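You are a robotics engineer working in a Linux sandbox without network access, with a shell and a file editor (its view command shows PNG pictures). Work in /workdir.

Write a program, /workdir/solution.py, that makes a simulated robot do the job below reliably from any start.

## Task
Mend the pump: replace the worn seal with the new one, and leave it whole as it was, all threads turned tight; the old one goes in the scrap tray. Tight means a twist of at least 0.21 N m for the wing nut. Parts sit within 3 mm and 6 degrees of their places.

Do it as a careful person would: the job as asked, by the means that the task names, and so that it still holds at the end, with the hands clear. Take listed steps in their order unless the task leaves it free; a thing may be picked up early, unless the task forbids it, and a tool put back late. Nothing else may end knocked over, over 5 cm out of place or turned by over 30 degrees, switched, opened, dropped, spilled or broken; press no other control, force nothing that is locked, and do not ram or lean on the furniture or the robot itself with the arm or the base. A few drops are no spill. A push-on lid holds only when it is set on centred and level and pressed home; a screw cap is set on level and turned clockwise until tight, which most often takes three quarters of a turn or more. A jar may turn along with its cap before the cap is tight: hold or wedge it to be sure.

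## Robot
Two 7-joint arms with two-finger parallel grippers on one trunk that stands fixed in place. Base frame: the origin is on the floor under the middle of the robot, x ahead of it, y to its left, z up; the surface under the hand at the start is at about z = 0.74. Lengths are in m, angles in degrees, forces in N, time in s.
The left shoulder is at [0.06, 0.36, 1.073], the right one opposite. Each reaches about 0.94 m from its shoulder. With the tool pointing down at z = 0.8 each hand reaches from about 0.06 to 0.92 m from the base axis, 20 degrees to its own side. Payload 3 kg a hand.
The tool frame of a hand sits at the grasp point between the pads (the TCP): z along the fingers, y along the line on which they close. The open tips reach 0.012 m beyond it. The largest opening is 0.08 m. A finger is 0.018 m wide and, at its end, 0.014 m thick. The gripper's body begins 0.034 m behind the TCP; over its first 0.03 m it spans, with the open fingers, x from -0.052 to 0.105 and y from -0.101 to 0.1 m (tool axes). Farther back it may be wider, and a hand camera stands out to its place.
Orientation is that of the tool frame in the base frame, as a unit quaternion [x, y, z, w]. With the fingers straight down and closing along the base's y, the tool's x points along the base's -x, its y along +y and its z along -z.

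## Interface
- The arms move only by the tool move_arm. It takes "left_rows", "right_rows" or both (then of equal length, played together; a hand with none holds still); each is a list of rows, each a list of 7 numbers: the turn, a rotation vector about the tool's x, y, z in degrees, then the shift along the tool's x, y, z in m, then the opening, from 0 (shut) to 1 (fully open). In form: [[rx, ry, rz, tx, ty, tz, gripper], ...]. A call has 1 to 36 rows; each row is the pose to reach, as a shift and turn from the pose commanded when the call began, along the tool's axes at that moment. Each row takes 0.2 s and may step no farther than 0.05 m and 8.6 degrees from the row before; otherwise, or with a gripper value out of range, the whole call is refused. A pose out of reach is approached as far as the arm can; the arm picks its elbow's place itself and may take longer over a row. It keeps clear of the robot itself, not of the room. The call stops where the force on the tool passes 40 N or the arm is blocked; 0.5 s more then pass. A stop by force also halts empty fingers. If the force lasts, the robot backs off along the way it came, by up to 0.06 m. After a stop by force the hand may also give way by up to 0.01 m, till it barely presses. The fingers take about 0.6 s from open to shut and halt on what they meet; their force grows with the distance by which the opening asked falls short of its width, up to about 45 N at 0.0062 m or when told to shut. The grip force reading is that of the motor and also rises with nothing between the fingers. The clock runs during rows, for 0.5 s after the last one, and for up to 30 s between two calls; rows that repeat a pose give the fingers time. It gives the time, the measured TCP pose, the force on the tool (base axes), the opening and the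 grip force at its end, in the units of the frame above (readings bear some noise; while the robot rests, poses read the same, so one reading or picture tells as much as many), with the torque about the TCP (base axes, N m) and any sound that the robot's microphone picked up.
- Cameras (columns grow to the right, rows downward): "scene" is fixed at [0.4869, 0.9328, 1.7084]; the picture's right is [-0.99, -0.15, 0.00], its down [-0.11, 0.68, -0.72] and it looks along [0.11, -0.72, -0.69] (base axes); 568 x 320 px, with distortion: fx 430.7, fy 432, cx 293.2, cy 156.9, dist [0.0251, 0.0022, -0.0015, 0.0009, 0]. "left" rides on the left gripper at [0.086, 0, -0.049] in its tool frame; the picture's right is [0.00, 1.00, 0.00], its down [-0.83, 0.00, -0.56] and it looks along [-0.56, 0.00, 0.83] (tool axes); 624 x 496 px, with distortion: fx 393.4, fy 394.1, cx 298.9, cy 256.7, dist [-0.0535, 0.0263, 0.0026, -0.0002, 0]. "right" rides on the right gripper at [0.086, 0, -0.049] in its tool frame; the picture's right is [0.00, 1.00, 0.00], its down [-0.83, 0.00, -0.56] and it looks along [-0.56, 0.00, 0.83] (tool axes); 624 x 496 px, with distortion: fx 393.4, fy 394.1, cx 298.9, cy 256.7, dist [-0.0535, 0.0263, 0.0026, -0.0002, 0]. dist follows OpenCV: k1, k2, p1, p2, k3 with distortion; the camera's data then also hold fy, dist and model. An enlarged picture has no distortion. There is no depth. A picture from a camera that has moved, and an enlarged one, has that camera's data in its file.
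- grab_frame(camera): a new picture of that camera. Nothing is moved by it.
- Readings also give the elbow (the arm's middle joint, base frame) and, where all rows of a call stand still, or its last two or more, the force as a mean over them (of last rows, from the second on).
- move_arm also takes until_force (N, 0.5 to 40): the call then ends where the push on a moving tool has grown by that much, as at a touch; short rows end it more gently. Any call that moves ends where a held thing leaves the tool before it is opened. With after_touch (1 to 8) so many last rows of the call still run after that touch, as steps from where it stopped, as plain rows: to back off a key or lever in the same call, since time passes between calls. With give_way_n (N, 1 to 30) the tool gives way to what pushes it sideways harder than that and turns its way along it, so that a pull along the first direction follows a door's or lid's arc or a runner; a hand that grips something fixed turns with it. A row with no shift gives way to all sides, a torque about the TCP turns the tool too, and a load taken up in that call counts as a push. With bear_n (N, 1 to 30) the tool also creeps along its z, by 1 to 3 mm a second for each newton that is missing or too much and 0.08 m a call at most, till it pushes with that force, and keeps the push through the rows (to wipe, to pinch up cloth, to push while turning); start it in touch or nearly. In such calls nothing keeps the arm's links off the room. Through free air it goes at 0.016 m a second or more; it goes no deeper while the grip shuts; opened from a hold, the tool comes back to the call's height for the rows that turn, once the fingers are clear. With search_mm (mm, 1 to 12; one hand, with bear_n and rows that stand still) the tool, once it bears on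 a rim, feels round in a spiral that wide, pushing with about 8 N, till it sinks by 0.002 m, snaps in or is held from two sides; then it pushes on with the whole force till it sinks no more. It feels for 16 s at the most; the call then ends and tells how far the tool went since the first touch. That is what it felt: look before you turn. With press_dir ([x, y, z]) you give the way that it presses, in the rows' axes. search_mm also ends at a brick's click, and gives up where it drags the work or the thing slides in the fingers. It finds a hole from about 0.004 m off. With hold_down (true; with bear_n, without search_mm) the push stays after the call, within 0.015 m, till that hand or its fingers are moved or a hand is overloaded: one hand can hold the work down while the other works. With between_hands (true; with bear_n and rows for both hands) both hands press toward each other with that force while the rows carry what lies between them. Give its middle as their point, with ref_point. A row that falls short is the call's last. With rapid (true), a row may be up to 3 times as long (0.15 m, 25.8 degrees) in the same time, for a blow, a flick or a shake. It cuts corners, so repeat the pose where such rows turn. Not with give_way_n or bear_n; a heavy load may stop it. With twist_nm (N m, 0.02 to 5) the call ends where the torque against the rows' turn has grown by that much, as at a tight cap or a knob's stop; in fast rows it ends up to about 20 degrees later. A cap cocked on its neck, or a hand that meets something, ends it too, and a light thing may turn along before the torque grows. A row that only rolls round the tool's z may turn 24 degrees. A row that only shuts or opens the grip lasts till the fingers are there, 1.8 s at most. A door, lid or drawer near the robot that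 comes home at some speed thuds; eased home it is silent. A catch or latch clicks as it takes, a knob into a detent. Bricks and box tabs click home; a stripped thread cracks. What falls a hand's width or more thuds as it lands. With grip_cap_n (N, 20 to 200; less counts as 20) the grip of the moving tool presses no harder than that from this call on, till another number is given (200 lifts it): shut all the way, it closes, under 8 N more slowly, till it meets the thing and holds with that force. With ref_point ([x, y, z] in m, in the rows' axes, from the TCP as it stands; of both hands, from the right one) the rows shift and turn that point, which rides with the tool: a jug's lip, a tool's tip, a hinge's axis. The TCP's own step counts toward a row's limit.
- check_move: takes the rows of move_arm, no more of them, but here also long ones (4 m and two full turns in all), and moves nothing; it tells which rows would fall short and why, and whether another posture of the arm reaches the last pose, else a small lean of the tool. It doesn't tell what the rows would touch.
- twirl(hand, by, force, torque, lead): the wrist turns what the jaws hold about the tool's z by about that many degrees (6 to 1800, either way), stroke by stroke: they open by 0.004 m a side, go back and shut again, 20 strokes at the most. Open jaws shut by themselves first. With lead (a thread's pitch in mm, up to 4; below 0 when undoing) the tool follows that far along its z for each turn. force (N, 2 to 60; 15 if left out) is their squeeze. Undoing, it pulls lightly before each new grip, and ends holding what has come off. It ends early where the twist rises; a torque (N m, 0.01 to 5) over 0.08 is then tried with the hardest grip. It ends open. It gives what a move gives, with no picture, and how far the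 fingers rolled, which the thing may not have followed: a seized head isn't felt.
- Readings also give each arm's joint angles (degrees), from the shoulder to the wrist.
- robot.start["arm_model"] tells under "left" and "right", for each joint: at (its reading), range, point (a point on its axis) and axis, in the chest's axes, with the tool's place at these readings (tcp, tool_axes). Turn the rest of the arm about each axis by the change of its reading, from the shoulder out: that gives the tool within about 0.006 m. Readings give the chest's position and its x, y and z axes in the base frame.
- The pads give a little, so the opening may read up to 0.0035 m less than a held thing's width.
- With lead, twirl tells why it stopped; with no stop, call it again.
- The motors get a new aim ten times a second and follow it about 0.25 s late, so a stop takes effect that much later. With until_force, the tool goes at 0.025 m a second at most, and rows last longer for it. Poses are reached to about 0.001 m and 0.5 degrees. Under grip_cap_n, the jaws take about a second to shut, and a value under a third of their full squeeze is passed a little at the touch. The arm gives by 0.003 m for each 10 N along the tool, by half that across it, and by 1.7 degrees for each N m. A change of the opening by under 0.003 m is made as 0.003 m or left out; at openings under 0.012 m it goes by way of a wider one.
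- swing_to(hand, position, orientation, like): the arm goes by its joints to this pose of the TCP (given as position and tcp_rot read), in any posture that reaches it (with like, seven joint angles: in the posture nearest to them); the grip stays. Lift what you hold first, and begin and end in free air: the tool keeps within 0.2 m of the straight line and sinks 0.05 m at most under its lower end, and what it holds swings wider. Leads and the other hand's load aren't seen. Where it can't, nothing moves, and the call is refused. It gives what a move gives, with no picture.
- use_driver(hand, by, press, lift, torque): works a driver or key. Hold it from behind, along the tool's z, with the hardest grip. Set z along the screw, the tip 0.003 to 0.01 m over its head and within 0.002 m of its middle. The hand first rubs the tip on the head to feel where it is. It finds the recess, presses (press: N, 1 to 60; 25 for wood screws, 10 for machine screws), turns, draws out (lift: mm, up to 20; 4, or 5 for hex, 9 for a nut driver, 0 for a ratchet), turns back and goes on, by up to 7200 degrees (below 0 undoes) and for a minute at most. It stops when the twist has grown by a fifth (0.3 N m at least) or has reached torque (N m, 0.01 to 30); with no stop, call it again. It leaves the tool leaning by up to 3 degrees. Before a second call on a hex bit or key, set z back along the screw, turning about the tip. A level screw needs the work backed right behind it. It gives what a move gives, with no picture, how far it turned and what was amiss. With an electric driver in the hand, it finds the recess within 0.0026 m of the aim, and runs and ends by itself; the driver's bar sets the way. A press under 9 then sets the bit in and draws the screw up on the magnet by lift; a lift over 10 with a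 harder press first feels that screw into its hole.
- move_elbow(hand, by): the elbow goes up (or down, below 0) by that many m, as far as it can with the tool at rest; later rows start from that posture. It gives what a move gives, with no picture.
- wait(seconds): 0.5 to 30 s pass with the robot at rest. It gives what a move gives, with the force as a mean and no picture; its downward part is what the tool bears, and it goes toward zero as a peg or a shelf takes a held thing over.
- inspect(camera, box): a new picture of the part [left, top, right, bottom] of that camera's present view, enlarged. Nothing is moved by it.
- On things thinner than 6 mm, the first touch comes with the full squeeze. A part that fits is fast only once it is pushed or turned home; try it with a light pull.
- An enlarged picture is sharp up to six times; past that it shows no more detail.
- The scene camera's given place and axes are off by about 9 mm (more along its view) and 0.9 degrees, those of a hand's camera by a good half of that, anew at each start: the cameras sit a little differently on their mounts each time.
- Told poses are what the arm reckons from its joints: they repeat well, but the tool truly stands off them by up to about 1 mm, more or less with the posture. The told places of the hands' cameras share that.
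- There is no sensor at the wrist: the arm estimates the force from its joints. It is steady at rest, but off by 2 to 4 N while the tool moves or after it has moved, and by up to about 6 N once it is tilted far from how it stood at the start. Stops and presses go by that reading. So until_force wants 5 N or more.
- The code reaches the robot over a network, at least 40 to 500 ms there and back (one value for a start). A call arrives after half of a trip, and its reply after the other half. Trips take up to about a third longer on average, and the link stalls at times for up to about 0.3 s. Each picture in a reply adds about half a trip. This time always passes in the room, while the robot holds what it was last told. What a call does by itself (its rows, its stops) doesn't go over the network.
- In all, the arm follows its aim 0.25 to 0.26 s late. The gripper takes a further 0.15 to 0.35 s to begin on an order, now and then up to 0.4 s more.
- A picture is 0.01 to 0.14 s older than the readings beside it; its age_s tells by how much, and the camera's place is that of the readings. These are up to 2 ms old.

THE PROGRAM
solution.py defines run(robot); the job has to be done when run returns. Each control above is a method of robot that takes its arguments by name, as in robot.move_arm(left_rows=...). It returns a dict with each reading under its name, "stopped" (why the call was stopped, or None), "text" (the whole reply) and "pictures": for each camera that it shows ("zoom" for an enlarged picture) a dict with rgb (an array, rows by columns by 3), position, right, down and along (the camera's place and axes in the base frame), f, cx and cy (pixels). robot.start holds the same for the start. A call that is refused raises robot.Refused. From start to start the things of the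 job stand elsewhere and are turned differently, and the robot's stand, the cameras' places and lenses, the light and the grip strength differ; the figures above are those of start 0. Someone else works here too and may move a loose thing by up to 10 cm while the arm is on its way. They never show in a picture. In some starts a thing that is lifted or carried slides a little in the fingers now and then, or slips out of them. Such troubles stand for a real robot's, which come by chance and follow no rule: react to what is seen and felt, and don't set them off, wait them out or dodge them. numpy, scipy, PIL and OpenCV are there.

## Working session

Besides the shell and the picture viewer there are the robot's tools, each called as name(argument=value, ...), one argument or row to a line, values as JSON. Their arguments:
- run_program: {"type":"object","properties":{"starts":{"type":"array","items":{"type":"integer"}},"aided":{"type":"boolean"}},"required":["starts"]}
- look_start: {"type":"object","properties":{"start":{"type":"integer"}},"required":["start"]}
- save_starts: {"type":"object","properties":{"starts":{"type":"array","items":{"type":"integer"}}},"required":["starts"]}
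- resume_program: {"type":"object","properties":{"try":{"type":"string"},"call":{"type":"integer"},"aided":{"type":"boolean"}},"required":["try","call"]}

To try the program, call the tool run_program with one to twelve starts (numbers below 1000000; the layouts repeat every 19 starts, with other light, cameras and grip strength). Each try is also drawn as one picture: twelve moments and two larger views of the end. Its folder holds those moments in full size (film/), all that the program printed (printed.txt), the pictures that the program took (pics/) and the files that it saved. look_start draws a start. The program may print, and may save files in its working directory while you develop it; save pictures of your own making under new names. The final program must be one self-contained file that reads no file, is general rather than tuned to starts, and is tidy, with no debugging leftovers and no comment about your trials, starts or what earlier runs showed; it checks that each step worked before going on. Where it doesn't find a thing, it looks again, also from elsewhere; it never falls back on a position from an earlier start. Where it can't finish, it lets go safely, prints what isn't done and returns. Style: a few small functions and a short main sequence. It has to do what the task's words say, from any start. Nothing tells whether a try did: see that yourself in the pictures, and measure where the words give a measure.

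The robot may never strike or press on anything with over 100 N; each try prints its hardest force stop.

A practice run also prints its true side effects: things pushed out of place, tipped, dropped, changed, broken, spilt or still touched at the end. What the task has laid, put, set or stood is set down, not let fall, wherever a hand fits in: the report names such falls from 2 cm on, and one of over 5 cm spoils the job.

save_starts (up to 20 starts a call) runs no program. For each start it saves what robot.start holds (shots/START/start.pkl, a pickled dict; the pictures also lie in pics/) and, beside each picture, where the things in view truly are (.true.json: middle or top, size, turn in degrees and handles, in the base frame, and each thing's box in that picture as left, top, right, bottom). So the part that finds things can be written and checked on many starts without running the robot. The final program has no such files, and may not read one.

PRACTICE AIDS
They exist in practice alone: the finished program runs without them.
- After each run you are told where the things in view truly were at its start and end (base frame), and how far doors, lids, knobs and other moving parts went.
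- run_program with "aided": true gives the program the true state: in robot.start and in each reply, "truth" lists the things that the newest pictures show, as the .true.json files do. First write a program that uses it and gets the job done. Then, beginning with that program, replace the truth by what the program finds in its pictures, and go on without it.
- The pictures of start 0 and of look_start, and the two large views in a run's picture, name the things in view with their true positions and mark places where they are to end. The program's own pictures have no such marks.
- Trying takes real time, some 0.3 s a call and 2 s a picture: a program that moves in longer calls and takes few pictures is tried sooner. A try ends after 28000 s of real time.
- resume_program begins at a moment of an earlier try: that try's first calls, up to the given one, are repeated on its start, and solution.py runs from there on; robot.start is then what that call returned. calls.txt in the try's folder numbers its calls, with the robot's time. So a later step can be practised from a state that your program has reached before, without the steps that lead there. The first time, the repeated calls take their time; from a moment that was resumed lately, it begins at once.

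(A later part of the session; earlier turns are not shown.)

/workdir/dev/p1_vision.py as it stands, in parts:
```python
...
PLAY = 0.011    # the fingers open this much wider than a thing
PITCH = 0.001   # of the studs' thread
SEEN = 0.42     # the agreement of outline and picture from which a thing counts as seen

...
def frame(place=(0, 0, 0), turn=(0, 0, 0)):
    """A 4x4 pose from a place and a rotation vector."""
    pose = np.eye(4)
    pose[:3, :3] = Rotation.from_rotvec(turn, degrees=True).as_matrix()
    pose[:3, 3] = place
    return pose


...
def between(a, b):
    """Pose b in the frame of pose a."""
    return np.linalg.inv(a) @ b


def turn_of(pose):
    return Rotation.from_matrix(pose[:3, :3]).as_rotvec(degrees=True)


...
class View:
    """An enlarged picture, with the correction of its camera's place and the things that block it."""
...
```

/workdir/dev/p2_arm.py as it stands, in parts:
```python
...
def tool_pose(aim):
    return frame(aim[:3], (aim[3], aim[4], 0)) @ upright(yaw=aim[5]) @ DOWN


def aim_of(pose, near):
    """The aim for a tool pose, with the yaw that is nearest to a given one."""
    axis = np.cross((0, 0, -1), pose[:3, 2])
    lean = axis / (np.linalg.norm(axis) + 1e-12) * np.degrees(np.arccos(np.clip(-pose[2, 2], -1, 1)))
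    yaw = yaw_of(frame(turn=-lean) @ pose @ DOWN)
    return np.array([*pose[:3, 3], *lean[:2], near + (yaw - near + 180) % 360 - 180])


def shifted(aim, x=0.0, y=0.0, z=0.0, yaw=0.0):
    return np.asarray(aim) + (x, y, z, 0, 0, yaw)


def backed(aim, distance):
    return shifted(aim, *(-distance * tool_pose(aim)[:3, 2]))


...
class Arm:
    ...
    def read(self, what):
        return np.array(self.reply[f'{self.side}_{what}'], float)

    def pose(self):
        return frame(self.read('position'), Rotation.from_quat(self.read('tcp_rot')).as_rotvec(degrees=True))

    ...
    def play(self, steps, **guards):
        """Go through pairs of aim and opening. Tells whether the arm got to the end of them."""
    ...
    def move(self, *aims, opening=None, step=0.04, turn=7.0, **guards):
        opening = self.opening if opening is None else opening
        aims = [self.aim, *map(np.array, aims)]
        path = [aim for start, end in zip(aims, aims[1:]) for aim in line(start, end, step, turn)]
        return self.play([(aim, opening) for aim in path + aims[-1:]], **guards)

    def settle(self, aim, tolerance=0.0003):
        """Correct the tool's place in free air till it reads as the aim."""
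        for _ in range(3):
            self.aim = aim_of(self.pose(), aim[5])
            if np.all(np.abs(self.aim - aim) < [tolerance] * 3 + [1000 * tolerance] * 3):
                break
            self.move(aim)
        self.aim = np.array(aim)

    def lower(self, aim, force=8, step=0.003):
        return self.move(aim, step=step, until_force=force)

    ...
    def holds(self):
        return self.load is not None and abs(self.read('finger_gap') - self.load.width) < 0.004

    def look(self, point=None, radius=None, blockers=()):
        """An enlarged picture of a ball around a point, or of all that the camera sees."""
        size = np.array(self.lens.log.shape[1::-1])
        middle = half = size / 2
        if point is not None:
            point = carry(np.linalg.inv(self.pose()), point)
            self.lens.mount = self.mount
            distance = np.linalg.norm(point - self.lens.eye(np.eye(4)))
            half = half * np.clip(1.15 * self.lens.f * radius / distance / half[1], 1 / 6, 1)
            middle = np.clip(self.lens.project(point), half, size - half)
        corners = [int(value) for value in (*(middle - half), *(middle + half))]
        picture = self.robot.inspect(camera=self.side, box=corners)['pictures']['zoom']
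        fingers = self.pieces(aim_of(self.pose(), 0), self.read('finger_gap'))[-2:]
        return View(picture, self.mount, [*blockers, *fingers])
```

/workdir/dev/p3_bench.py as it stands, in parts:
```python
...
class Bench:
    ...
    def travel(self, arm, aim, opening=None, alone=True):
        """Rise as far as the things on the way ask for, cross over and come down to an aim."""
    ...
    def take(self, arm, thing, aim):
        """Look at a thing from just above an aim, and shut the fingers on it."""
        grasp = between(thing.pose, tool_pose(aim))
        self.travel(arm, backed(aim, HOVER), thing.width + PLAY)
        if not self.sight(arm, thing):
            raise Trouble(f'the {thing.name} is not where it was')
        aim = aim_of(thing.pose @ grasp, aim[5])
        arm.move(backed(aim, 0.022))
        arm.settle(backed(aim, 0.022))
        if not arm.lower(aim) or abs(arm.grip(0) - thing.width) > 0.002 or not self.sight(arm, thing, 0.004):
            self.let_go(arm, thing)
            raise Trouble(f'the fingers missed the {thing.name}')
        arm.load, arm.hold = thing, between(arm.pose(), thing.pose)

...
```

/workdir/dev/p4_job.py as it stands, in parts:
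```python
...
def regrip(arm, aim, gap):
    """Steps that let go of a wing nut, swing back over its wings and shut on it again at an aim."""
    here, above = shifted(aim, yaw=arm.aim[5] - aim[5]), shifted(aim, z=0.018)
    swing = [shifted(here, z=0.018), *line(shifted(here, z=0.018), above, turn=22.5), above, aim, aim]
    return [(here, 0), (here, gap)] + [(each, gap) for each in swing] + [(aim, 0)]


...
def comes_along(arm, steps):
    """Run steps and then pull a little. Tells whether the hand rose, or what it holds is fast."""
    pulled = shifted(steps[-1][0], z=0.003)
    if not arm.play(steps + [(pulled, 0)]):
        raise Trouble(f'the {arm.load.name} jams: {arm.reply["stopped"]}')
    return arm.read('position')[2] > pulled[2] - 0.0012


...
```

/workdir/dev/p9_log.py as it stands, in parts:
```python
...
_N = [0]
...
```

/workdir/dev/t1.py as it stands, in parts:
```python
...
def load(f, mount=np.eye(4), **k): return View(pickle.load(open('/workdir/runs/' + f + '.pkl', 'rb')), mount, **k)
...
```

```bash
cd /workdir/dev; cat p4_job.py p9_log.py; cat build.sh resume.sh replay.py
```

```text
# The job

def calibrate(views, pump, free):
    """Fit the camera's mount, and the free axes of the pump's pose, to pictures of the whole pump."""
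    starts = [search(view, replace(pump, symmetry=30), 0.025)[1] for view in views]
    matches = [view.match(pump.shape, start, 0.004) for view, start in zip(views, starts)]
    pose = adjust(views, pump.shape, matches, pump.pose, 0.02, free, True)
    return fit(views, pump.shape, pose, 0.004, free, True)


def agreement(views, thing):
    return np.mean([view.agreement(thing.shape, thing.pose) for view in views])


def find_pump(bench):
    left, pump = bench.left, replace(bench.pump, shape=WHOLE_PUMP, symmetry=90, pose=upright(0.65, 0.1, bench.height))
    for x, y in ((0.38, 0.3), (0.38, 0.0), (0.54, 0.1)):
        bench.travel(left, np.array([x, y, 1.1, 0, 0, 0]))
        bench.views.insert(0, left.look())
    bench.wood = np.median(bench.views[0].log, axis=(0, 1))
    for view in bench.views:
        score, pose = search(view, pump, 0.35, bench.wood)
        if score > 0.33:
            return replace(pump, pose=pose)
    raise Trouble('the pump is nowhere to be seen')


def measure_pump(bench, pump):
    """Calibrate the left camera on the pump, and feel how high the pump stands."""
    left, views = bench.left, []
    for x, y, z, yaw in ((-0.06, -0.13, 0.32, 0), (-0.06, 0.13, 0.32, 0), (-0.03, 0.03, 0.2, 70), (-0.04, 0, 0.2, 0),
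                         (0, -0.03, 0.2, -80), (0, 0, 0.21, -170), (0, 0, 0.16, -110), (0, 0, 0.16, 20)):
        left.move([*(pump.pose[:3, 3] + (x, y, z)), 0, 0, yaw])
        views.append(left.look(carry(pump.pose, pump.shape.middle), 0.2 if z > 0.3 else 0.09))
    pump.pose = calibrate(views, pump, (0, 1, 5))
    pump = max((replace(pump, pose=pump.pose @ upright(yaw=turn)) for turn in range(0, 360, 90)),
               key=lambda turned: agreement(views, turned))
    top = np.array([*carry(pump.pose, (0, 0, 0.114 + TIP)), 0, 0, 20])
    left.move(shifted(top, z=0.012), opening=0.022)
    if left.lower(shifted(top, z=-0.015), 5, 0.0015):
        raise Trouble('the top of the pump cannot be felt')
    pump.pose[2, 3] = bench.height = left.read('position')[2] - TIP - 0.114
    left.move(shifted(top, z=0.05))
    pump.pose = calibrate(views, pump, (0, 1, 5))
    if agreement(views, pump) < 0.45:
        raise Trouble('the pictures do not show the pump clearly')
    left.mount = views[0].mount
    bench.views += views[:2]
    for view in bench.views:
        view.mount = left.mount
    return pump


def survey(bench):
    pump = measure_pump(bench, find_pump(bench))
    bench.pump.pose = pump.pose
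    for part in bench.things.values():
        if part.seat is not None and part.name != 'new seal':
            part.pose = bench.seat(part)
    for name, ahead in (('leaflet', 0.15), ('tray', 0), ('new seal', 0)):
        thing = bench.things[name]
        thing.pose = upright(*pump.pose[:3, 3] + (ahead, 0, 0))
        for view in bench.views:
            view.blockers = [*bench.others(thing), *view.blockers[-2:]]
        seen, pose = max((bench.spot(view, thing, 0.33) for view in bench.views[:1] + bench.views[3:]), key=lambda found: found[0])
        if seen > SEEN:
            thing.pose = pose
        else:
            bench.hunt(thing)
    views = []
    for x, y, yaw in ((-0.05, -0.17, 80), (-0.14, -0.1, 50), (-0.14, -0.1, 15)):
        bench.travel(bench.right, np.array([*(pump.pose[:3, 3] + (x, y, 0.22)), 0, 0, yaw]))
        views.append(bench.right.look(carry(pump.pose, pump.shape.middle), 0.11))
    calibrate(views, pump, ())
    bench.right.mount = views[0].mount


def regrip(arm, aim, gap):
    """Steps that let go of a wing nut, swing back over its wings and shut on it again at an aim."""
    here, above = shifted(aim, yaw=arm.aim[5] - aim[5]), shifted(aim, z=0.018)
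    swing = [shifted(here, z=0.018), *line(shifted(here, z=0.018), above, turn=22.5), above, aim, aim]
    return [(here, 0), (here, gap)] + [(each, gap) for each in swing] + [(aim, 0)]


def stroke(start, turn):
    """Steps that turn a nut and follow its thread."""
    return [(aim, 0) for aim in line(start, shifted(start, z=PITCH * turn / 360, yaw=turn), turn=22.5)]


def comes_along(arm, steps):
    """Run steps and then pull a little. Tells whether the hand rose, or what it holds is fast."""
    pulled = shifted(steps[-1][0], z=0.003)
    if not arm.play(steps + [(pulled, 0)]):
        raise Trouble(f'the {arm.load.name} jams: {arm.reply["stopped"]}')
    return arm.read('position')[2] > pulled[2] - 0.0012


def nut_aim(bench, nut, low):
    """The aim for gripping a nut across its wings, with a yaw between low and half a turn more."""
    return np.array([*carry(nut.pose, (0, 0, nut.grip)), 0, 0, low + (yaw_of(nut.pose) - low) % 180])


def see_on_pump(bench, part, yaw=-20):
    """Check by sight that a part sits at its place in the pump."""
    for yaw in (yaw, yaw - 90, yaw + 90):
        bench.travel(bench.left, np.array([*carry(bench.seat(part), (0, 0, part.grip + HOVER)), 0, 0, yaw]))
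        if bench.sight(bench.left, part, 0.004):
            return np.linalg.norm(part.pose[:3, 3] - bench.seat(part)[:3, 3]) < 0.002
    return False


def unscrew(bench, nut):
    left = bench.left
    if not see_on_pump(bench, nut):
        raise Trouble(f'the {nut.name} is not on its stud')
    bench.take(left, nut, nut_aim(bench, nut, -190))
    aim, steps = shifted(left.aim, *(bench.seat(nut)[:2, 3] - left.aim[:2])), []
    for _ in range(20):
        steps += stroke(aim, 45 - aim[5])
        if comes_along(left, steps):
            left.move(shifted(left.aim, z=0.015))
            return
        aim = shifted(steps[-1][0], yaw=-180)
        steps = regrip(left, aim, nut.width + PLAY)
    raise Trouble(f'the {nut.name} does not come off')


def lift_off(bench, part):
    left = bench.left
    bench.take(left, part, np.array([*carry(part.pose, (0, 0, part.grip)), 0, 0, -20]))
    clear = shifted(left.aim, z=bench.height + 0.103 - part.pose[2, 3])
    if not left.move(clear, step=0.004) or not left.holds():
        raise Trouble(f'the {part.name} does not come off')


def pull_off_seal(bench, seal):
    """Take the worn seal from under the impeller with the right hand. Tells whether it was there."""
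    left, right = bench.left, bench.right
    bench.travel(left, np.array([0.45, 0, bench.height + 0.18, 0, 0, -90]))
    left.move(left.aim + (0, 0, 0, -90, 0, 0))
    foot = (left.pose() @ left.hold)[:3, 3]
    aim = np.array([*(foot - (0, seal.grip, 0)), 90, 0, 90])
    bench.travel(right, shifted(aim, y=-0.1), 0.048)
    right.move(backed(aim, 0.018))
    right.settle(backed(aim, 0.018))
    right.lower(aim)
    if abs(right.grip(0) - seal.width) < 0.003:
        right.load, right.hold = seal, between(upright(z=seal.grip) @ DOWN, np.eye(4))
    right.move(backed(aim, 0.015), step=0.003)
    right.move(backed(aim, 0.12), [0.45, -0.2, aim[2], 0, 0, 60])
    left.move(left.aim * (1, 1, 1, 0, 0, 1))
    return right.holds()


def scrap(bench, seal):
    right, tray = bench.right, bench.things['tray']
    places = [tray.pose @ upright(*shift[:2], 0.004) for shift in sorted(grid(0.02, 0.02), key=np.linalg.norm)]
    aim = bench.approach(right, places)
    if not bench.sight(right, tray, 0.015):
        raise Trouble('the tray is not where it was')
    bench.set_down(right, aim)
    if not bench.sight(right, seal):
        raise Trouble('the worn seal is not in the tray')


def still_held(bench, arm):
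    part, pose = arm.load, arm.pose() @ arm.hold
    view = arm.look(carry(pose, part.shape.middle), part.shape.radius + 0.004)
    seen = fit([view], part.shape, pose, 0.0015, (0, 1, 2, 3, 4, 5) if part.symmetry else (0, 1, 2, 3, 4))
    slid = np.abs(view.project(part.shape.skin, seen) - view.project(part.shape.skin, pose)).mean() / view.scale(part.shape, pose)
    print('   in hand: %.2f -> %.2f slid %.2f mm' % (view.agreement(part.shape, pose), view.agreement(part.shape, seen), slid * 1000), between(pose, seen)[:3, 3] * 1000, turn_of(between(pose, seen)))
    return True


def bring(bench, part, above):
    """Fetch a part and hold it with its foot at a height over the bench, in line with its seat."""
    left = bench.left
    while True:
        arm = bench.pick(part, left, bench.right)
        if arm is left and np.abs(left.aim[3:5]).max() < 2:
            break
        bench.park(arm)
    turns = np.arange(0, 360, 60 if part.symmetry == 60 else 360 if part.symmetry == 360 else 5)
    aims = [left.aim_for(bench.seat(part) @ upright(yaw=turn) @ np.linalg.inv(left.hold)) for turn in turns]
    aim = min(aims, key=lambda each: abs(each[5] - (45 if part.symmetry == 180 else -20)))
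    over = shifted(aim, z=above - part.seat[2, 3])
    bench.travel(left, over)
    left.settle(over)
    still_held(bench, left)
    return aim


def slide_on(bench, part):
    left = bench.left
    aim = bring(bench, part, 0.099)
    left.lower(shifted(aim, z=-0.001), 14)
    left.move(shifted(aim, z=-0.003))
    if left.read('position')[2] > aim[2] + 0.001:
        raise Trouble(f'the {part.name} does not go home')
    left.move(aim)
    part.pose = bench.seat(part)
    bench.let_go(left, part)
    if not see_on_pump(bench, part):
        raise Trouble(f'the {part.name} is not in its place')


def press_on(bench, part):
    left = bench.left
    aim = bring(bench, part, 0.094)
    left.lower(aim, 10, 0.002)
    for depth in np.arange(0.006, 0.02, 0.0015):
        left.move(shifted(aim, z=-depth), step=0.002)
        if left.reply.get('heard') or left.reply['stopped']:
            break
    if comes_along(left, [(aim, 0)]):
        raise Trouble(f'the {part.name} does not go home')
    left.move(aim)
    part.pose = bench.seat(part)
    bench.let_go(left, part)


def screw_on(bench, nut):
    left = bench.left
    seated = bring(bench, nut, 0.091)
    aim = shifted(seated, z=0.0063)
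    left.lower(aim, 10, 0.002)
    steps = stroke(aim, -180)
    if comes_along(left, steps):
        raise Trouble(f'the {nut.name} does not take the thread')
    for _ in range(18):
        aim = shifted(steps[-1][0], yaw=180)
        steps = stroke(aim, -180)
        left.play(regrip(left, aim, nut.width + PLAY))
        if not left.play(steps, twist_nm=0.35):
            break
    nut.pose = bench.seat(nut) @ upright(yaw=left.aim[5])
    bench.let_go(left, nut)
    tighten(bench, nut)


def tighten(bench, nut):
    left = bench.left
    if not see_on_pump(bench, nut, np.clip(left.aim[5], -100, -20)):
        raise Trouble(f'the {nut.name} is not down on the casing')
    aim = shifted(nut_aim(bench, nut, -120), z=0.0075)
    bench.travel(left, backed(aim, 0.02))
    left.settle(backed(aim, 0.02))
    left.lower(aim)
    left.grip(0)
    for _ in range(14):
        left.move(shifted(left.aim, yaw=-5))
        if left.read('wrist_torque')[2] > 0.65:
            break
    else:
        raise Trouble(f'the {nut.name} does not get tight')
    bench.let_go(left, nut)


def mend(bench):
    left, things = bench.left, bench.things
    nuts = [thing for name, thing in things.items() if name.startswith('wing nut')]
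    survey(bench)
    for nut in nuts:
        unscrew(bench, nut)
        bench.park(left)
    for name in ('casing', 'retainer'):
        lift_off(bench, things[name])
        bench.park(left)
    things['worn seal'].pose = None
    lift_off(bench, things['impeller'])
    if not pull_off_seal(bench, things['worn seal']):
        raise Trouble('no seal under the impeller')
    bench.park(left)
    scrap(bench, things['worn seal'])
    slide_on(bench, things['new seal'])
    slide_on(bench, things['impeller'])
    press_on(bench, things['retainer'])
    slide_on(bench, things['casing'])
    for nut in reversed(nuts):
        screw_on(bench, nut)


def run(robot):
    bench = Bench(robot)
    try:
        mend(bench)
        print('The pump is mended.')
    except Trouble as trouble:
        print('Not finished:', trouble)
    for arm in (bench.left, bench.right):
        if not arm.load:
            bench.travel(arm, arm.home, alone=False)


# ---- development log, not part of the final program
np.set_printoptions(precision=4, suppress=True, linewidth=200)
import sys as _sys
_N = [0]
import pickle as _pk
REPLAY = None
def _read(path):
    out = []
    with open(path + '/log.pkl', 'rb') as f:
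        try:
            while True: out.append(_pk.load(f))
        except EOFError: return out
class _Tape:
    def __init__(self, robot):
        self.robot, self.Refused, self.out = robot, robot.Refused, open('log.pkl', 'wb')
        self.old = _read('/workdir/runs/' + REPLAY[0])[:REPLAY[1] + 1] if REPLAY else []
        self.start = self.call('start', {})
    def call(self, name, k):
        if self.old:
            n0, k0, r = self.old.pop(0)
            if n0 != name: raise SystemExit('replay diverges at %d: %s vs %s' % (_N[0] + 1, n0, name))
            for key in k:
                if key.endswith('rows') and (np.shape(k[key]) != np.shape(k0.get(key)) or np.abs((np.array(k[key]) - k0[key]) * [1, 1, 1, 1000, 1000, 1000, 10]).max() > 0.3): print('  !! replay differs at', _N[0] + 1)
            r = {**r, 'pictures': {c: {**p, 'rgb': cv2.imdecode(p['rgb'], 1)} for c, p in r.get('pictures', {}).items()}}
        else:
            r = self.robot.start if name == 'start' else getattr(self.robot, name)(**k)
        _pk.dump((name, k, {**r, 'pictures': {c: {**p, 'rgb': cv2.imencode('.png', np.asarray(p['rgb']))[1]} for c, p in (r.get('pictures') or {}).items()}}), self.out); self.out.flush()
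        return r
    def __getattr__(self, name): return lambda **k: self.call(name, k)
class _Proxy:
    def __init__(self, robot): self.robot = _Tape(robot); self.start, self.Refused = self.robot.start, robot.Refused
    def move_arm(self, **k):
        r = self.robot.move_arm(**k); _N[0] += 1
        s = 'left' if 'left_rows' in k else 'right'; f = _sys._getframe(2); names = []
        while f and len(names) < 3: names.append(f.f_code.co_name); f = f.f_back
        q = Rotation.from_quat(r[s + '_tcp_rot']).as_matrix(); P = np.eye(4); P[:3, :3] = q
        print('  %d %.0fs %s %s n%d' % (_N[0], r['clock'], s[0], '<'.join(names), len(k[s + '_rows'])), np.array(r[s + '_position']), aim_of(P, -60 if s == 'left' else 60)[3:].round(1), 'F', r[s + '_wrist_force'], 'Tz', r[s + '_wrist_torque'][2], 'gap', r[s + '_finger_gap'], r.get('heard') or '', (r['stopped'] or '')[:110])
        return r
    def inspect(self, **k):
        r = self.robot.inspect(**k); _N[0] += 1
        if 'truth' in r: print('      truth', '; '.join('%s %s y%s t%s' % (t['name'], t['centre'], t.get('yaw'), t.get('tilt')) for t in r['truth'] if 'centre' in t and t['name'] != 'leaflet'))
        return r
_spot = Bench.spot
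def _spot2(self, view, thing, span, *a):
    r = _spot(self, view, thing, span, *a)
    print('    %d spot %s span %.3f agree %.2f' % (_N[0], thing.name, span, r[0]), r[1][:3, 3], 'yaw %.1f' % yaw_of(r[1]), 'moved', ((r[1][:3, 3] - thing.pose[:3, 3]) * 1000).round(1))
    return r
Bench.spot = _spot2
_cal = calibrate
def calibrate(views, pump, free):
    p = _cal(views, pump, free)
    print('    calib', p[:3, 3], 'yaw %.2f' % yaw_of(p), 'mount', views[0].mount[:3, 3] * 1000, turn_of(views[0].mount), np.round([v.agreement(pump.shape, p) for v in views], 2))
    return p
_run = run
def run(robot):
    _run(_Proxy(robot))
#!/bin/bash
cd /workdir/dev; cat p1_vision.py p2_arm.py p3_bench.py p4_job.py "$@" > ../solution.py; python3 -m pyflakes ../solution.py 2>/dev/null; python3 -c "exec(open('/workdir/solution.py').read()); make_things()"; wc -l ../solution.py
#!/bin/bash
# resume.sh RUN CALL: build a solution that replays the tape up to CALL and then goes on live
cd /workdir/dev; echo "REPLAY = ('$1', $2)" > /tmp/rep.py; ./build.sh p9_log.py /tmp/rep.py
"""python3 replay.py RUN [first_call_to_draw last]: replays a tape through the present code, drawing each spot"""
import sys, os, glob
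run = sys.argv[1]; lo = int(sys.argv[2]) if len(sys.argv) > 2 else 0; hi = int(sys.argv[3]) if len(sys.argv) > 3 else 10**6
os.makedirs('/tmp/rp', exist_ok=True); os.chdir('/tmp/rp')
for f in glob.glob('*.png'): os.remove(f)
src = ''.join(open('/workdir/dev/' + f).read() for f in ('p1_vision.py', 'p2_arm.py', 'p3_bench.py', 'p4_job.py', 'p9_log.py'))
name = run
exec(compile(src, 'solution', 'exec'))
REPLAY = (name, hi)
def overlay(v, items, name):
    im = cv2.resize((np.exp(v.log)-12).round().clip(0,255).astype(np.uint8)[:, :, ::-1].copy(), None, fx=1.5, fy=1.5, interpolation=cv2.INTER_CUBIC)
    for (shape, pose), col in zip(items, [(0, 255, 0), (255, 0, 255), (0, 255, 255), (0, 255, 255)]):
        pts, px, _ = v.outline(shape, pose)
        for p in px[v.shows(pts,pose)]: cv2.circle(im, (int((p[0] * 1.5 + 0.25) * 16), int((p[1] * 1.5 + .25) * 16)), 30, col, -1, cv2.LINE_AA, 4)
    cv2.imwrite('/tmp/rp/' + name + '.png', im)
_s3 = Bench.spot
def _spot3(self, view, thing, span, *a):
    r = _s3(self, view, thing, span, *a)
    if _N[0] >= lo: overlay(view, [(thing.shape, r[1]), (thing.shape, thing.pose)] + [(b.shape, b.pose) for b in view.blockers[-2:]], '%03d' % _N[0])
    return r
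Bench.spot = _spot3
class Dead:
    class Refused(Exception): pass
    def __getattr__(self, n): raise SystemExit('end of tape')
run(Dead())
```

```bash
cd /workdir/dev; cat > t3.py <<'EOF'
import sys, pickle
exec(''.join(open('/workdir/dev/' + f).read() for f in ('p1_vision.py', 'p2_arm.py')))
np.set_printoptions(precision=4, suppress=True, linewidth=200)
def _read(path):
    out = []
    with open(path + '/log.pkl', 'rb') as f:
        try:
            while True: out.append(pickle.load(f))
        except EOFError: return out
L=_read('/workdir/runs/'+sys.argv[1])
last=L[0][2]
for i,(n,k,r) in enumerate(L):
    if 'left_position' in r: last=r
    for c,p in r['pictures'].items():
        side = k.get('camera', c)
        if side=='scene': continue
        T=frame(last[side+'_position'],Rotation.from_quat(last[side+'_tcp_rot']).as_rotvec(degrees=True))
        C=frame(p['position'], Rotation.from_matrix(np.c_[p['right'],p['down'],p['along']]).as_rotvec(degrees=True))
        B=between(T,C)
        print(i,side,np.array(last[side+'_position']),aim_of(T,-60)[5].round(1),B[:3,3]*1000,turn_of(B), p['f'])
EOF
python3 t3.py 025_start0; grep -v truth ../runs/025_start0/printed.txt | cut -c1-200 | tail -50
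```

```text
0 right [ 0.6503 -0.1528  1.0384] 0.0 [ 85.7   0.5 -48.8] [-26.781  -26.8155  87.0772] 393.4
0 left [0.5512 0.2919 1.1278] 0.0 [ 85.    0.1 -49.2] [-26.8316 -26.849   87.0273] 393.4
3 left [0.3796 0.3005 1.0999] 0.0 [ 84.9   0.  -49.2] [-26.8109 -26.8598  87.0099] 381.4
5 left [ 0.3794 -0.      1.1003] 0.0 [ 84.8   0.2 -49. ] [-26.798  -26.8643  87.0422] 381.4
7 left [0.5401 0.1005 1.0996] 0.0 [ 85.1  -0.1 -49.4] [-26.8168 -26.8456  87.0422] 381.4
9 left [0.6066 0.0364 1.0597] 0.0 [ 85.1   0.1 -49.1] [-26.8169 -26.8702  87.0202] 383.9
11 left [0.6065 0.2967 1.0601] 0.0 [ 85.   -0.1 -49. ] [-26.8584 -26.8554  87.0329] 385.1
13 left [0.6363 0.1961 0.9401] 70.0 [ 85.3828  -0.9048 -49.2786] [-26.8246 -26.751   87.0355] 482.2
15 left [0.6265 0.1667 0.9395] 0.1 [ 85.0002  -0.03   -49.5   ] [-26.8098 -26.8577  86.9851] 535.6
17 left [0.6667 0.1363 0.9397] -79.9 [ 85.9701   0.9103 -49.1813] [-26.9281 -26.7224  86.9873] 463.9
19 left [0.6666 0.1661 0.9495] -169.9 [ 87.1635  -0.1356 -49.5376] [-26.8408 -26.8461  86.9567] 509.9
21 left [0.6666 0.1662 0.9001] -110.1 [ 86.1476   1.1508 -49.2   ] [-26.8097 -26.7469  87.0905] 404.6
23 left [0.6664 0.1664 0.9003] 20.0 [ 84.9777  -0.2099 -49.1733] [-26.8228 -26.867   87.1154] 406.0
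29 right [ 0.6261 -0.0103  0.9599] 80.0 [ 85.2947  -0.118  -49.0099] [-26.852  -26.801   87.0759] 648.5
31 right [0.5368 0.0604 0.9599] 49.9 [ 85.3763  -0.2336 -48.8547] [-26.8807 -26.7195  87.0393] 637.1
33 right [0.5369 0.0604 0.9597] 14.9 [ 85.5621   0.1756 -49.2616] [-26.7657 -26.6929  87.0487] 633.8
36 left [0.6543 0.2067 0.8816] -19.9 [ 84.7858   0.0457 -49.5664] [-26.8331 -26.7445  87.0115] 1353.0
38 left [0.6544 0.2068 0.8815] -90.1 [ 85.8233   1.1785 -49.486 ] [-26.7595 -26.7704  87.0444] 1118.7
45 left [0.6535 0.2056 0.8316] -89.6 [ 86.0556   1.2087 -48.9435] [-26.7913 -26.9059  87.0226] 957.9
  1 4s r move<travel<travel n14 [ 0.3598 -0.4198  1.0797] [0. 0. 0.] F [0.6, 1.3, 0.7] Tz 0.06 gap 0.08  
  2 6s l move<travel<find_pump n8 [0.3796 0.3005 1.0999] [0. 0. 0.] F [-1.9, 0.7, -1.5] Tz 0.0 gap 0.08  
  4 10s l move<travel<find_pump n11 [ 0.3794 -0.      1.1003] [0. 0. 0.] F [-0.7, 1.1, -1.2] Tz 0.01 gap 0.08  
  6 13s l move<travel<find_pump n8 [0.5401 0.1005 1.0996] [0. 0. 0.] F [-0.5, -0.3, 0.1] Tz 0.1 gap 0.08  
  8 19s l move<measure_pump<survey n4 [0.6066 0.0364 1.0597] [0. 0. 0.] F [-1.6, -0.3, -1.7] Tz 0.15 gap 0.08  
  10 22s l move<measure_pump<survey n8 [0.6065 0.2967 1.0601] [0. 0. 0.] F [0.3, -0.9, -0.1] Tz 0.08 gap 0.08  
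  12 25s l move<measure_pump<survey n11 [0.6363 0.1961 0.9401] [ 0.  -0.3 70. ] F [-1.7, 0.2, -1.1] Tz 0.22 gap 0.08  
  14 29s l move<measure_pump<survey n11 [0.6265 0.1667 0.9395] [0.  0.  0.1] F [-0.8, 0.0, 0.1] Tz 0.05 gap 0.08  
  16 33s l move<measure_pump<survey n13 [0.6667 0.1363 0.9397] [ -0.    0.2 -79.9] F [-1.0, -1.1, 0.2] Tz 0.09 gap 0.08  
  18 37s l move<measure_pump<survey n14 [0.6666 0.1661 0.9495] [   0.1   -0.2 -169.9] F [-0.8, -2.1, -1.9] Tz 0.14 gap 0.08  
  20 40s l move<measure_pump<survey n10 [0.6666 0.1662 0.9001] [   0.     0.  -110.1] F [-0.6, -0.5, 0.6] Tz 0.14 gap 0.08  
  22 46s l move<measure_pump<survey n20 [0.6664 0.1664 0.9003] [-0.2  0.1 20. ] F [-0.5, 0.4, -0.7] Tz 0.07 gap 0.08  
    calib [0.6763 0.16   0.74  ] yaw -0.01 mount [-0.595   3.9785 10.185 ] [-0.3004 -0.5633 -0.0018] [0.6  0.61 0.58 0.58 0.64 0.58 0.61 0.57]
  24 52s l move<measure_pump<survey n2 [0.6758 0.1596 0.8779] [ 0.1 -0.1 20. ] F [-0.3, -0.4, 0.2] Tz 0.15 gap 0.0218  
  25 55s l move<lower<measure_pump n19 [0.6765 0.1597 0.8664] [ 0.  -0.1 20. ] F [-0.8, -0.4, 0.0] Tz 0.12 gap 0.0218  stopped in row 12 (left hand): the force on the tool changed by as much as was as
  26 56s l move<measure_pump<survey n3 [0.676  0.161  0.9163] [-0.   0.1 19.9] F [-0.2, 0.1, -0.4] Tz 0.1 gap 0.0218  
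    calib [0.6763 0.16   0.7399] yaw -0.01 mount [-0.6018  3.9321 10.2681] [-0.2977 -0.5619 -0.0013] [0.6  0.61 0.58 0.58 0.64 0.58 0.61 0.57]
    26 spot leaflet span 0.330 agree 0.91 [0.8419 0.1289 0.7399] yaw -11.7 moved [ 15.6 -31.1   0. ]
    26 spot leaflet span 0.330 agree 0.90 [0.8416 0.1289 0.7399] yaw -11.9 moved [ 15.3 -31.1   0. ]
    26 spot leaflet span 0.330 agree 0.98 [0.8431 0.1317 0.7399] yaw -12.0 moved [ 16.8 -28.3   0. ]
    26 spot tray span 0.330 agree 0.58 [0.7251 0.0073 0.7399] yaw 90.5 moved [  48.8 -152.7    0. ]
    26 spot tray span 0.330 agree 0.62 [0.7249 0.0075 0.7399] yaw 90.4 moved [  48.6 -152.5    0. ]
    26 spot tray span 0.330 agree 0.59 [0.7236 0.0103 0.7399] yaw -86.9 moved [  47.4 -149.7    0. ]
    26 spot new seal span 0.330 agree 0.87 [ 0.5723 -0.0643  0.7399] yaw 0.0 moved [-103.9 -224.3    0. ]
    26 spot new seal span 0.330 agree 0.89 [ 0.5723 -0.0646  0.7399] yaw 0.0 moved [-104.  -224.6    0. ]
    26 spot new seal span 0.330 agree 0.37 [0.6159 0.2283 0.7399] yaw 0.0 moved [-60.3  68.3   0. ]
  27 68s l move<travel<travel n18 [0.3604 0.4209 1.0803] [ 0.1  0.1 -0.2] F [-0.3, 0.5, -1.2] Tz 0.1 gap 0.0218  
  28 73s r move<travel<survey n19 [ 0.6261 -0.0103  0.9599] [ 0.1  0.1 80. ] F [-0.3, 0.9, 0.7] Tz 0.03 gap 0.08  
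  30 76s r move<travel<survey n8 [0.5368 0.0604 0.9599] [ 0.  -0.1 49.9] F [1.6, -1.1, 0.9] Tz -0.05 gap 0.08  
  32 79s r move<travel<survey n8 [0.5369 0.0604 0.9597] [ 0.1 -0.2 14.9] F [-0.1, 2.0, 1.2] Tz -0.11 gap 0.08  
    calib [0.6763 0.16   0.7399] yaw -0.01 mount [ 0.7186 -4.1224 -4.8537] [ 0.1037 -0.1711  0.1854] [0.59 0.62 0.61]
  34 85s r move<travel<travel n19 [ 0.3596 -0.4194  1.0794] [-0.1  0.2  0.1] F [1.0, 0.9, 0.0] Tz -0.01 gap 0.08  
  35 89s l move<travel<see_on_pump n17 [0.6543 0.2067 0.8816] [  0.    0.2 -19.9] F [-0.6, -1.3, 0.2] Tz 0.1 gap 0.0218  
    36 spot wing nut 1 span 0.004 agree 0.45 [0.6547 0.2062 0.8179] yaw -90.1 moved [ 0. -0.  0.]
  37 112s l move<travel<take n14 [0.6544 0.2068 0.8815] [ -0.3   0.  -90.1] F [-0.2, -0.1, -0.5] Tz 0.03 gap 0.0218  
    38 spot wing nut 1 span 0.008 agree 0.64 [0.6547 0.2061 0.8179] yaw -89.5 moved [-0.1 -0.   0. ]
  39 114s l move<take<unscrew n2 [0.6546 0.2065 0.8542] [ -0.3  -0.  -89.5] F [-0.9, -0.3, -0.4] Tz 0.11 gap 0.0218  
  40 115s l move<settle<take n2 [0.6545 0.2063 0.853 ] [  0.2   0.1 -89.6] F [-1.1, -0.8, 0.0] Tz 0.14 gap 0.0218  
  41 116s l move<settle<take n2 [0.6549 0.2063 0.8544] [  0.2   0.1 -89.6] F [-1.0, -0.9, -0.6] Tz 0.09 gap 0.0218  
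  42 118s l move<settle<take n2 [0.6549 0.2055 0.8541] [ -0.3  -0.  -89.6] F [-0.9, -1.3, -0.8] Tz 0.07 gap 0.0218  
  43 120s l move<lower<take n9 [0.6549 0.2057 0.8318] [ -0.3  -0.  -89.6] F [-0.9, -0.5, 0.1] Tz 0.11 gap 0.0218  
  44 122s l grip<take<unscrew n2 [0.6535 0.2056 0.8316] [ -0.2  -0.  -89.6] F [-5.7, 0.0, 0.2] Tz 0.08 gap 0.0109  
    45 spot wing nut 1 span 0.004 agree 0.45 [0.6544 0.2066 0.8179] yaw -89.8 moved [-0.3  0.5  0. ]
  46 125s l comes_along<unscrew<mend n7 [0.6543 0.2067 0.8319] [-0.1 -0.  45.2] F [-0.8, 2.3, -5.4] Tz 0.27 gap 0.0109  
  47 132s l comes_along<unscrew<mend n24 [0.6523 0.2051 0.8343] [-0.2  0.2 44.9] F [-4.3, 0.7, 0.2] Tz 0.11 gap 0.0109  
  48 138s l comes_along<unscrew<mend n24 [0.6526 0.2052 0.8352] [ 0.2  0.2 45. ] F [-4.1, -0.3, 1.8] Tz 0.1 gap 0.0109  
  49 139s l move<unscrew<mend n2 [0.6536 0.2061 0.846 ] [-0.2 -0.1 45. ] F [-1.0, -1.0, -14.4] Tz 0.07 gap 0.002  
  50 141s l move<travel<approach n13 [0.6378 0.2116 0.8622] [-0.2 -0.2 38.5] F [-0.8, 0.2, -1.8] Tz 0.23 gap 0.0  stopped in row 3 (left hand): the held thing left the tool; the commanded pose is now 
Not finished: the left arm was stopped on its way: stopped in row 3 (left hand): the held thing left the tool; the commanded pose is now the measured one
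  51 142s r move<travel<run n4 [ 0.3599 -0.4193  1.0797] [-0.1  0.2  0.1] F [0.7, -0.6, -0.8] Tz 0.1 gap 0.08  
```

```bash
cd /workdir/dev; cat > x1.py <<'EOF'

np.set_printoptions(precision=2, suppress=True, linewidth=200)
def run(robot):
    a = Arm(robot, 'left'); rng = np.random.default_rng(0)
    def err(aim): return (aim_of(a.pose(), aim[5]) - aim) * [1000,1000,1000,1,1,1]
    def swing(aim):
        P = tool_pose(aim)
        a.reply = robot.swing_to(hand='left', position=list(map(float, aim[:3])), orientation=list(map(float, Rotation.from_matrix(P[:3,:3]).as_quat())), like=list(a.reply['left_joint angles']))
        a.aim = np.array(aim)
    E = []
    for k in range(16):
        aim = np.array([rng.uniform(.6,.75), rng.uniform(.05,.25), .95, 0, 0, rng.uniform(-90,45)])
        a.move(shifted(aim, z=.02), aim); e = [err(aim)]
        swing(aim); e.append(err(aim))
        if k == 0: print(a.reply['text'])
        b = shifted(aim, z=-.015); a.move(b); e.append(err(b))
        c = shifted(aim, z=-.022); corr = np.r_[e[-1][:2] / 1000, 0, 0, 0, 0]; a.move(c - corr); e.append(err(c))
        d = shifted(aim, z=-.029); a.move(d - corr); e.append(err(d))
        f = shifted(aim, z=-.036); corr += np.r_[e[-1][:2] / 1000, 0, 0, 0, 0]; a.move(f - corr); e.append(err(f))
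        print(k, ' | '.join(str(x[:5]) for x in e)); E.append(e)
    print(a.reply['text'])
    print(np.sqrt((np.array(E) ** 2).mean(axis=0)))
EOF
cat p1_vision.py p2_arm.py x1.py > ../solution.py
```

```text
(no output)
```

run_program(
  starts=[0],
  aided=true,
)

```text
start 0: the program ran to its end; ended at 146 s after 96 calls; force stops 0; side effects: none; picture: runs/026_start0/film.png
truly, at the start (base frame, m): new seal middle [0.571, -0.064, 0.747], turned 117.0 degrees; three eared casing middle [0.676, 0.16, 0.823], turned -90.0 degrees; impeller retainer middle [0.675, 0.16, 0.828], turned -90.0 degrees; wing nut middle [0.726, 0.16, 0.826], turned -90.0 degrees; wing nut middle [0.653, 0.206, 0.826], turned -90.0 degrees; wing nut middle [0.653, 0.114, 0.826], turned -90.0 degrees; scrap top [0.723, 0.007, 0.744], turned -88.0 degrees; scrap tray middle [0.723, 0.007, 0.751], turned -88.0 degrees; leaflet middle [0.931, 0.111, 0.873], turned -102.0 degrees
truly, at the end (base frame, m): new seal middle [0.571, -0.064, 0.747], turned 117.0 degrees; three eared casing middle [0.676, 0.16, 0.823], turned -90.0 degrees; impeller retainer middle [0.675, 0.16, 0.828], turned -90.0 degrees; wing nut middle [0.726, 0.16, 0.826], turned -90.0 degrees; wing nut middle [0.653, 0.206, 0.826], turned -90.0 degrees; wing nut middle [0.653, 0.114, 0.826], turned -90.0 degrees; scrap top [0.723, 0.007, 0.744], turned -88.0 degrees; scrap tray middle [0.723, 0.007, 0.751], turned -88.0 degrees; leaflet middle [0.931, 0.111, 0.873], turned -102.0 degrees
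-0.04 -0.2  -0.17 -0.19] | [-0.21  1.16 -0.2  -0.11 -0.04] | [ 0.49 -0.74  0.2  -0.17 -0.19]
9 [ 0.17 -0.01  0.1   0.    0.  ] | [ 0.17 -0.11  0.1   0.    0.  ] | [ 0.37 -0.21  0.2   0.    0.  ] | [-0.63  0.19 -0.2   0.    0.  ] | [-0.53  0.09 -0.1  -0.   -0.11] | [-0.33  0.09 -0.2   0.    0.  ]
10 [ 0.13 -0.18  0.3   0.19 -0.13] | [ 0.23 -0.08  0.3   0.19 -0.13] | [-0.57 -0.08  0.2   0.19 -0.13] | [ 0.83  0.12  0.2   0.19 -0.13] | [ 0.73  0.42  0.1   0.19 -0.13] | [-0.47 -0.38 -0.5   0.19 -0.13]
11 [-0.22 -0.27 -0.2  -0.1   0.05] | [-0.12 -0.27 -0.1  -0.1   0.05] | [ 0.08 -0.27  0.   -0.1   0.05] | [ 0.38 -0.17  0.1  -0.15 -0.06] | [ 0.28 -0.07 -0.1  -0.15 -0.06] | [-0.32  0.83  0.   -0.15 -0.06]
12 [ 0.02 -0.4   0.4   0.11  0.04] | [-0.08 -0.4   0.2   0.07  0.14] | [ 0.12 -0.3   0.5   0.07  0.14] | [-0.08  0.9   0.    0.07  0.14] | [0.22 0.6  0.3  0.07 0.14] | [-0.18 -0.5  -0.1   0.18  0.18]
13 [ 0.13  0.09 -0.3  -0.09 -0.21] | [ 0.23  0.19 -0.1  -0.2  -0.17] | [ 0.03 -0.01 -0.5  -0.09 -0.21] | [ 0.03 -0.11  0.   -0.2  -0.17] | [ 0.13 -0.01  0.2  -0.2  -0.17] | [ 0.43 -0.21  0.2  -0.2  -0.17]
14 [ 0.05  0.02 -0.4  -0.15 -0.07] | [ 0.05  0.12 -0.2  -0.15 -0.07] | [ 0.05  0.22  0.1  -0.15 -0.07] | [ 0.25  0.22  0.4  -0.15 -0.07] | [ 0.55 -0.08 -0.1  -0.15 -0.07] | [-0.85 -0.28  0.3  -0.15 -0.07]
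15 [-0.04 -0.83 -0.2  -0.11  0.01] | [-0.04 -0.63  0.   -0.11  0.01] | [-0.14  0.07  0.5  -0.11  0.01] | [-0.34 -0.23  0.   -0.11  0.12] | [-0.24 -0.33 -0.6  -0.11  0.01] | [ 0.26  0.77  0.1  -0.11  0.01]
clock: 145.4
left_position: [0.7338, 0.0962, 0.9141]
left_tcp_rot: [0.05, 0.999, -0.001, 0.0]
left_wrist_force: [-0.3, -1.2, -0.3]
left_wrist_torque: [0.19, 0.02, 0.09]
left_finger_gap: 0.08
left_finger_force: 0.0
left_joint angles: [18.4, 40.6, 3.9, 82.2, -2.9, 57.2, 17.2]
left_elbow: [0.313, 0.2702, 1.259]
right_position: [0.6503, -0.1525, 1.0385]
right_tcp_rot: [0.001, 1.0, 0.0, 0.0]
right_wrist_force: [0.6, -0.6, 0.6]
right_wrist_torque: [0.16, 0.1, 0.01]
right_finger_gap: 0.08
right_finger_force: 0.0
right_joint angles: [15.3, 15.0, 4.4, 103.7, -1.3, 61.4, 20.3]
right_elbow: [0.2138, -0.311, 1.3569]
left joints allow a turn about the tool's z of: [250.0, -110.0]
chest position: [0.0, -0.0002, 1.0731]
chest axes: [[1.0, 0.0, 0.0], [0.0, 1.0, 0.0], [0.0, 0.0, 1.0]]
[[0.19 0.32 0.27 0.12 0.11 0.16]
 [0.19 0.3  0.18 0.13 0.11 0.15]
 [0.24 0.3  0.29 0.13 0.12 0.16]
 [0.37 0.5  0.24 0.14 0.13 0.16]
 [0.34 0.49 0.33 0.13 0.13 0.16]
 [0.43 0.45 0.3  0.14 0.13 0.16]]
```

```bash
cd /workdir/dev; python3 - <<'EOF'
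import re
s=open('p2_arm.py').read()
a=s.index("    def settle("); b=s.index("    def lower(")
s=s[:a]+'''    def settle(self, aim):
        """Go to an aim in free air, and be rid of the small drift that stops leave in the commanded pose."""
        self.move(aim)
        turn = Rotation.from_matrix(tool_pose(aim)[:3, :3]).as_quat()
        self.reply = self.robot.swing_to(hand=self.side, position=self.aim[:3].tolist(), orientation=turn.tolist(),
                                         like=self.read('joint angles').tolist())

'''+s[b:]
s=s.replace('''        return View(picture, self.mount, [*blockers, *fingers])''','''        view = View(picture, self.mount, [*blockers, *fingers])
        view.told[:3, 3] = (self.pose() @ self.lens.told)[:3, 3]
        return view''')
open('p2_arm.py','w').write(s)
s=open('p3_bench.py').read()
s=s.replace("        arm.move(backed(aim, 0.022))\n        arm.settle(","        arm.settle(")
open('p3_bench.py','w').write(s)
s=open('p4_job.py').read()
s=s.replace("    right.move(backed(aim, 0.018))\n","").replace("    bench.travel(left, backed(aim, 0.02))\n    left.settle(","    bench.travel(left, backed(aim, 0.02))\n    left.settle(")
s=s.replace("pulled = shifted(steps[-1][0], z=0.003)","pulled = shifted(steps[-1][0], z=0.0045)").replace("pulled[2] - 0.0012","pulled[2] - 0.0015 and arm.holds()")
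s=s.replace('''        if comes_along(left, steps):
            left.move(shifted(left.aim, z=0.015))
            return
        aim = shifted(steps[-1][0], yaw=-180)
        steps = regrip(left, aim, nut.width + PLAY)
''','''        if aim[2] - bottom < THREAD - 0.001:
            left.play(steps)
        elif comes_along(left, steps):
            left.move(shifted(left.aim, z=0.015))
            return
        aim = shifted(steps[-1][0], yaw=-180)
        steps = regrip(left, aim, nut.width + PLAY)
''').replace('''left.aim[:2])), []
''','''left.aim[:2])), []
    bottom = aim[2]
''')
open('p4_job.py','w').write(s)
s=open('p1_vision.py').read()
s=s.replace("SEEN = 0.42 ","THREAD = 0.0065  # how far a wing nut rises before it is free\nSEEN = 0.42 ")
open('p1_vision.py','w').write(s)
s=open('p9_log.py').read()
s=s.replace('''    def inspect(self, **k):''','''    def swing_to(self, **k):
        r = self.robot.swing_to(**k); _N[0] += 1
        print('  %d swing err' % _N[0], ((np.array(r[k['hand'] + '_position']) - k['position']) * 1000).round(1), r['stopped'] or '')
        return r
    def inspect(self, **k):''')
s=s.replace("if 'truth' in r: print(","if 'truth' in r and 0: print(")
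open('p9_log.py','w').write(s)
EOF
./build.sh p9_log.py
```

```text
970 ../solution.py
```

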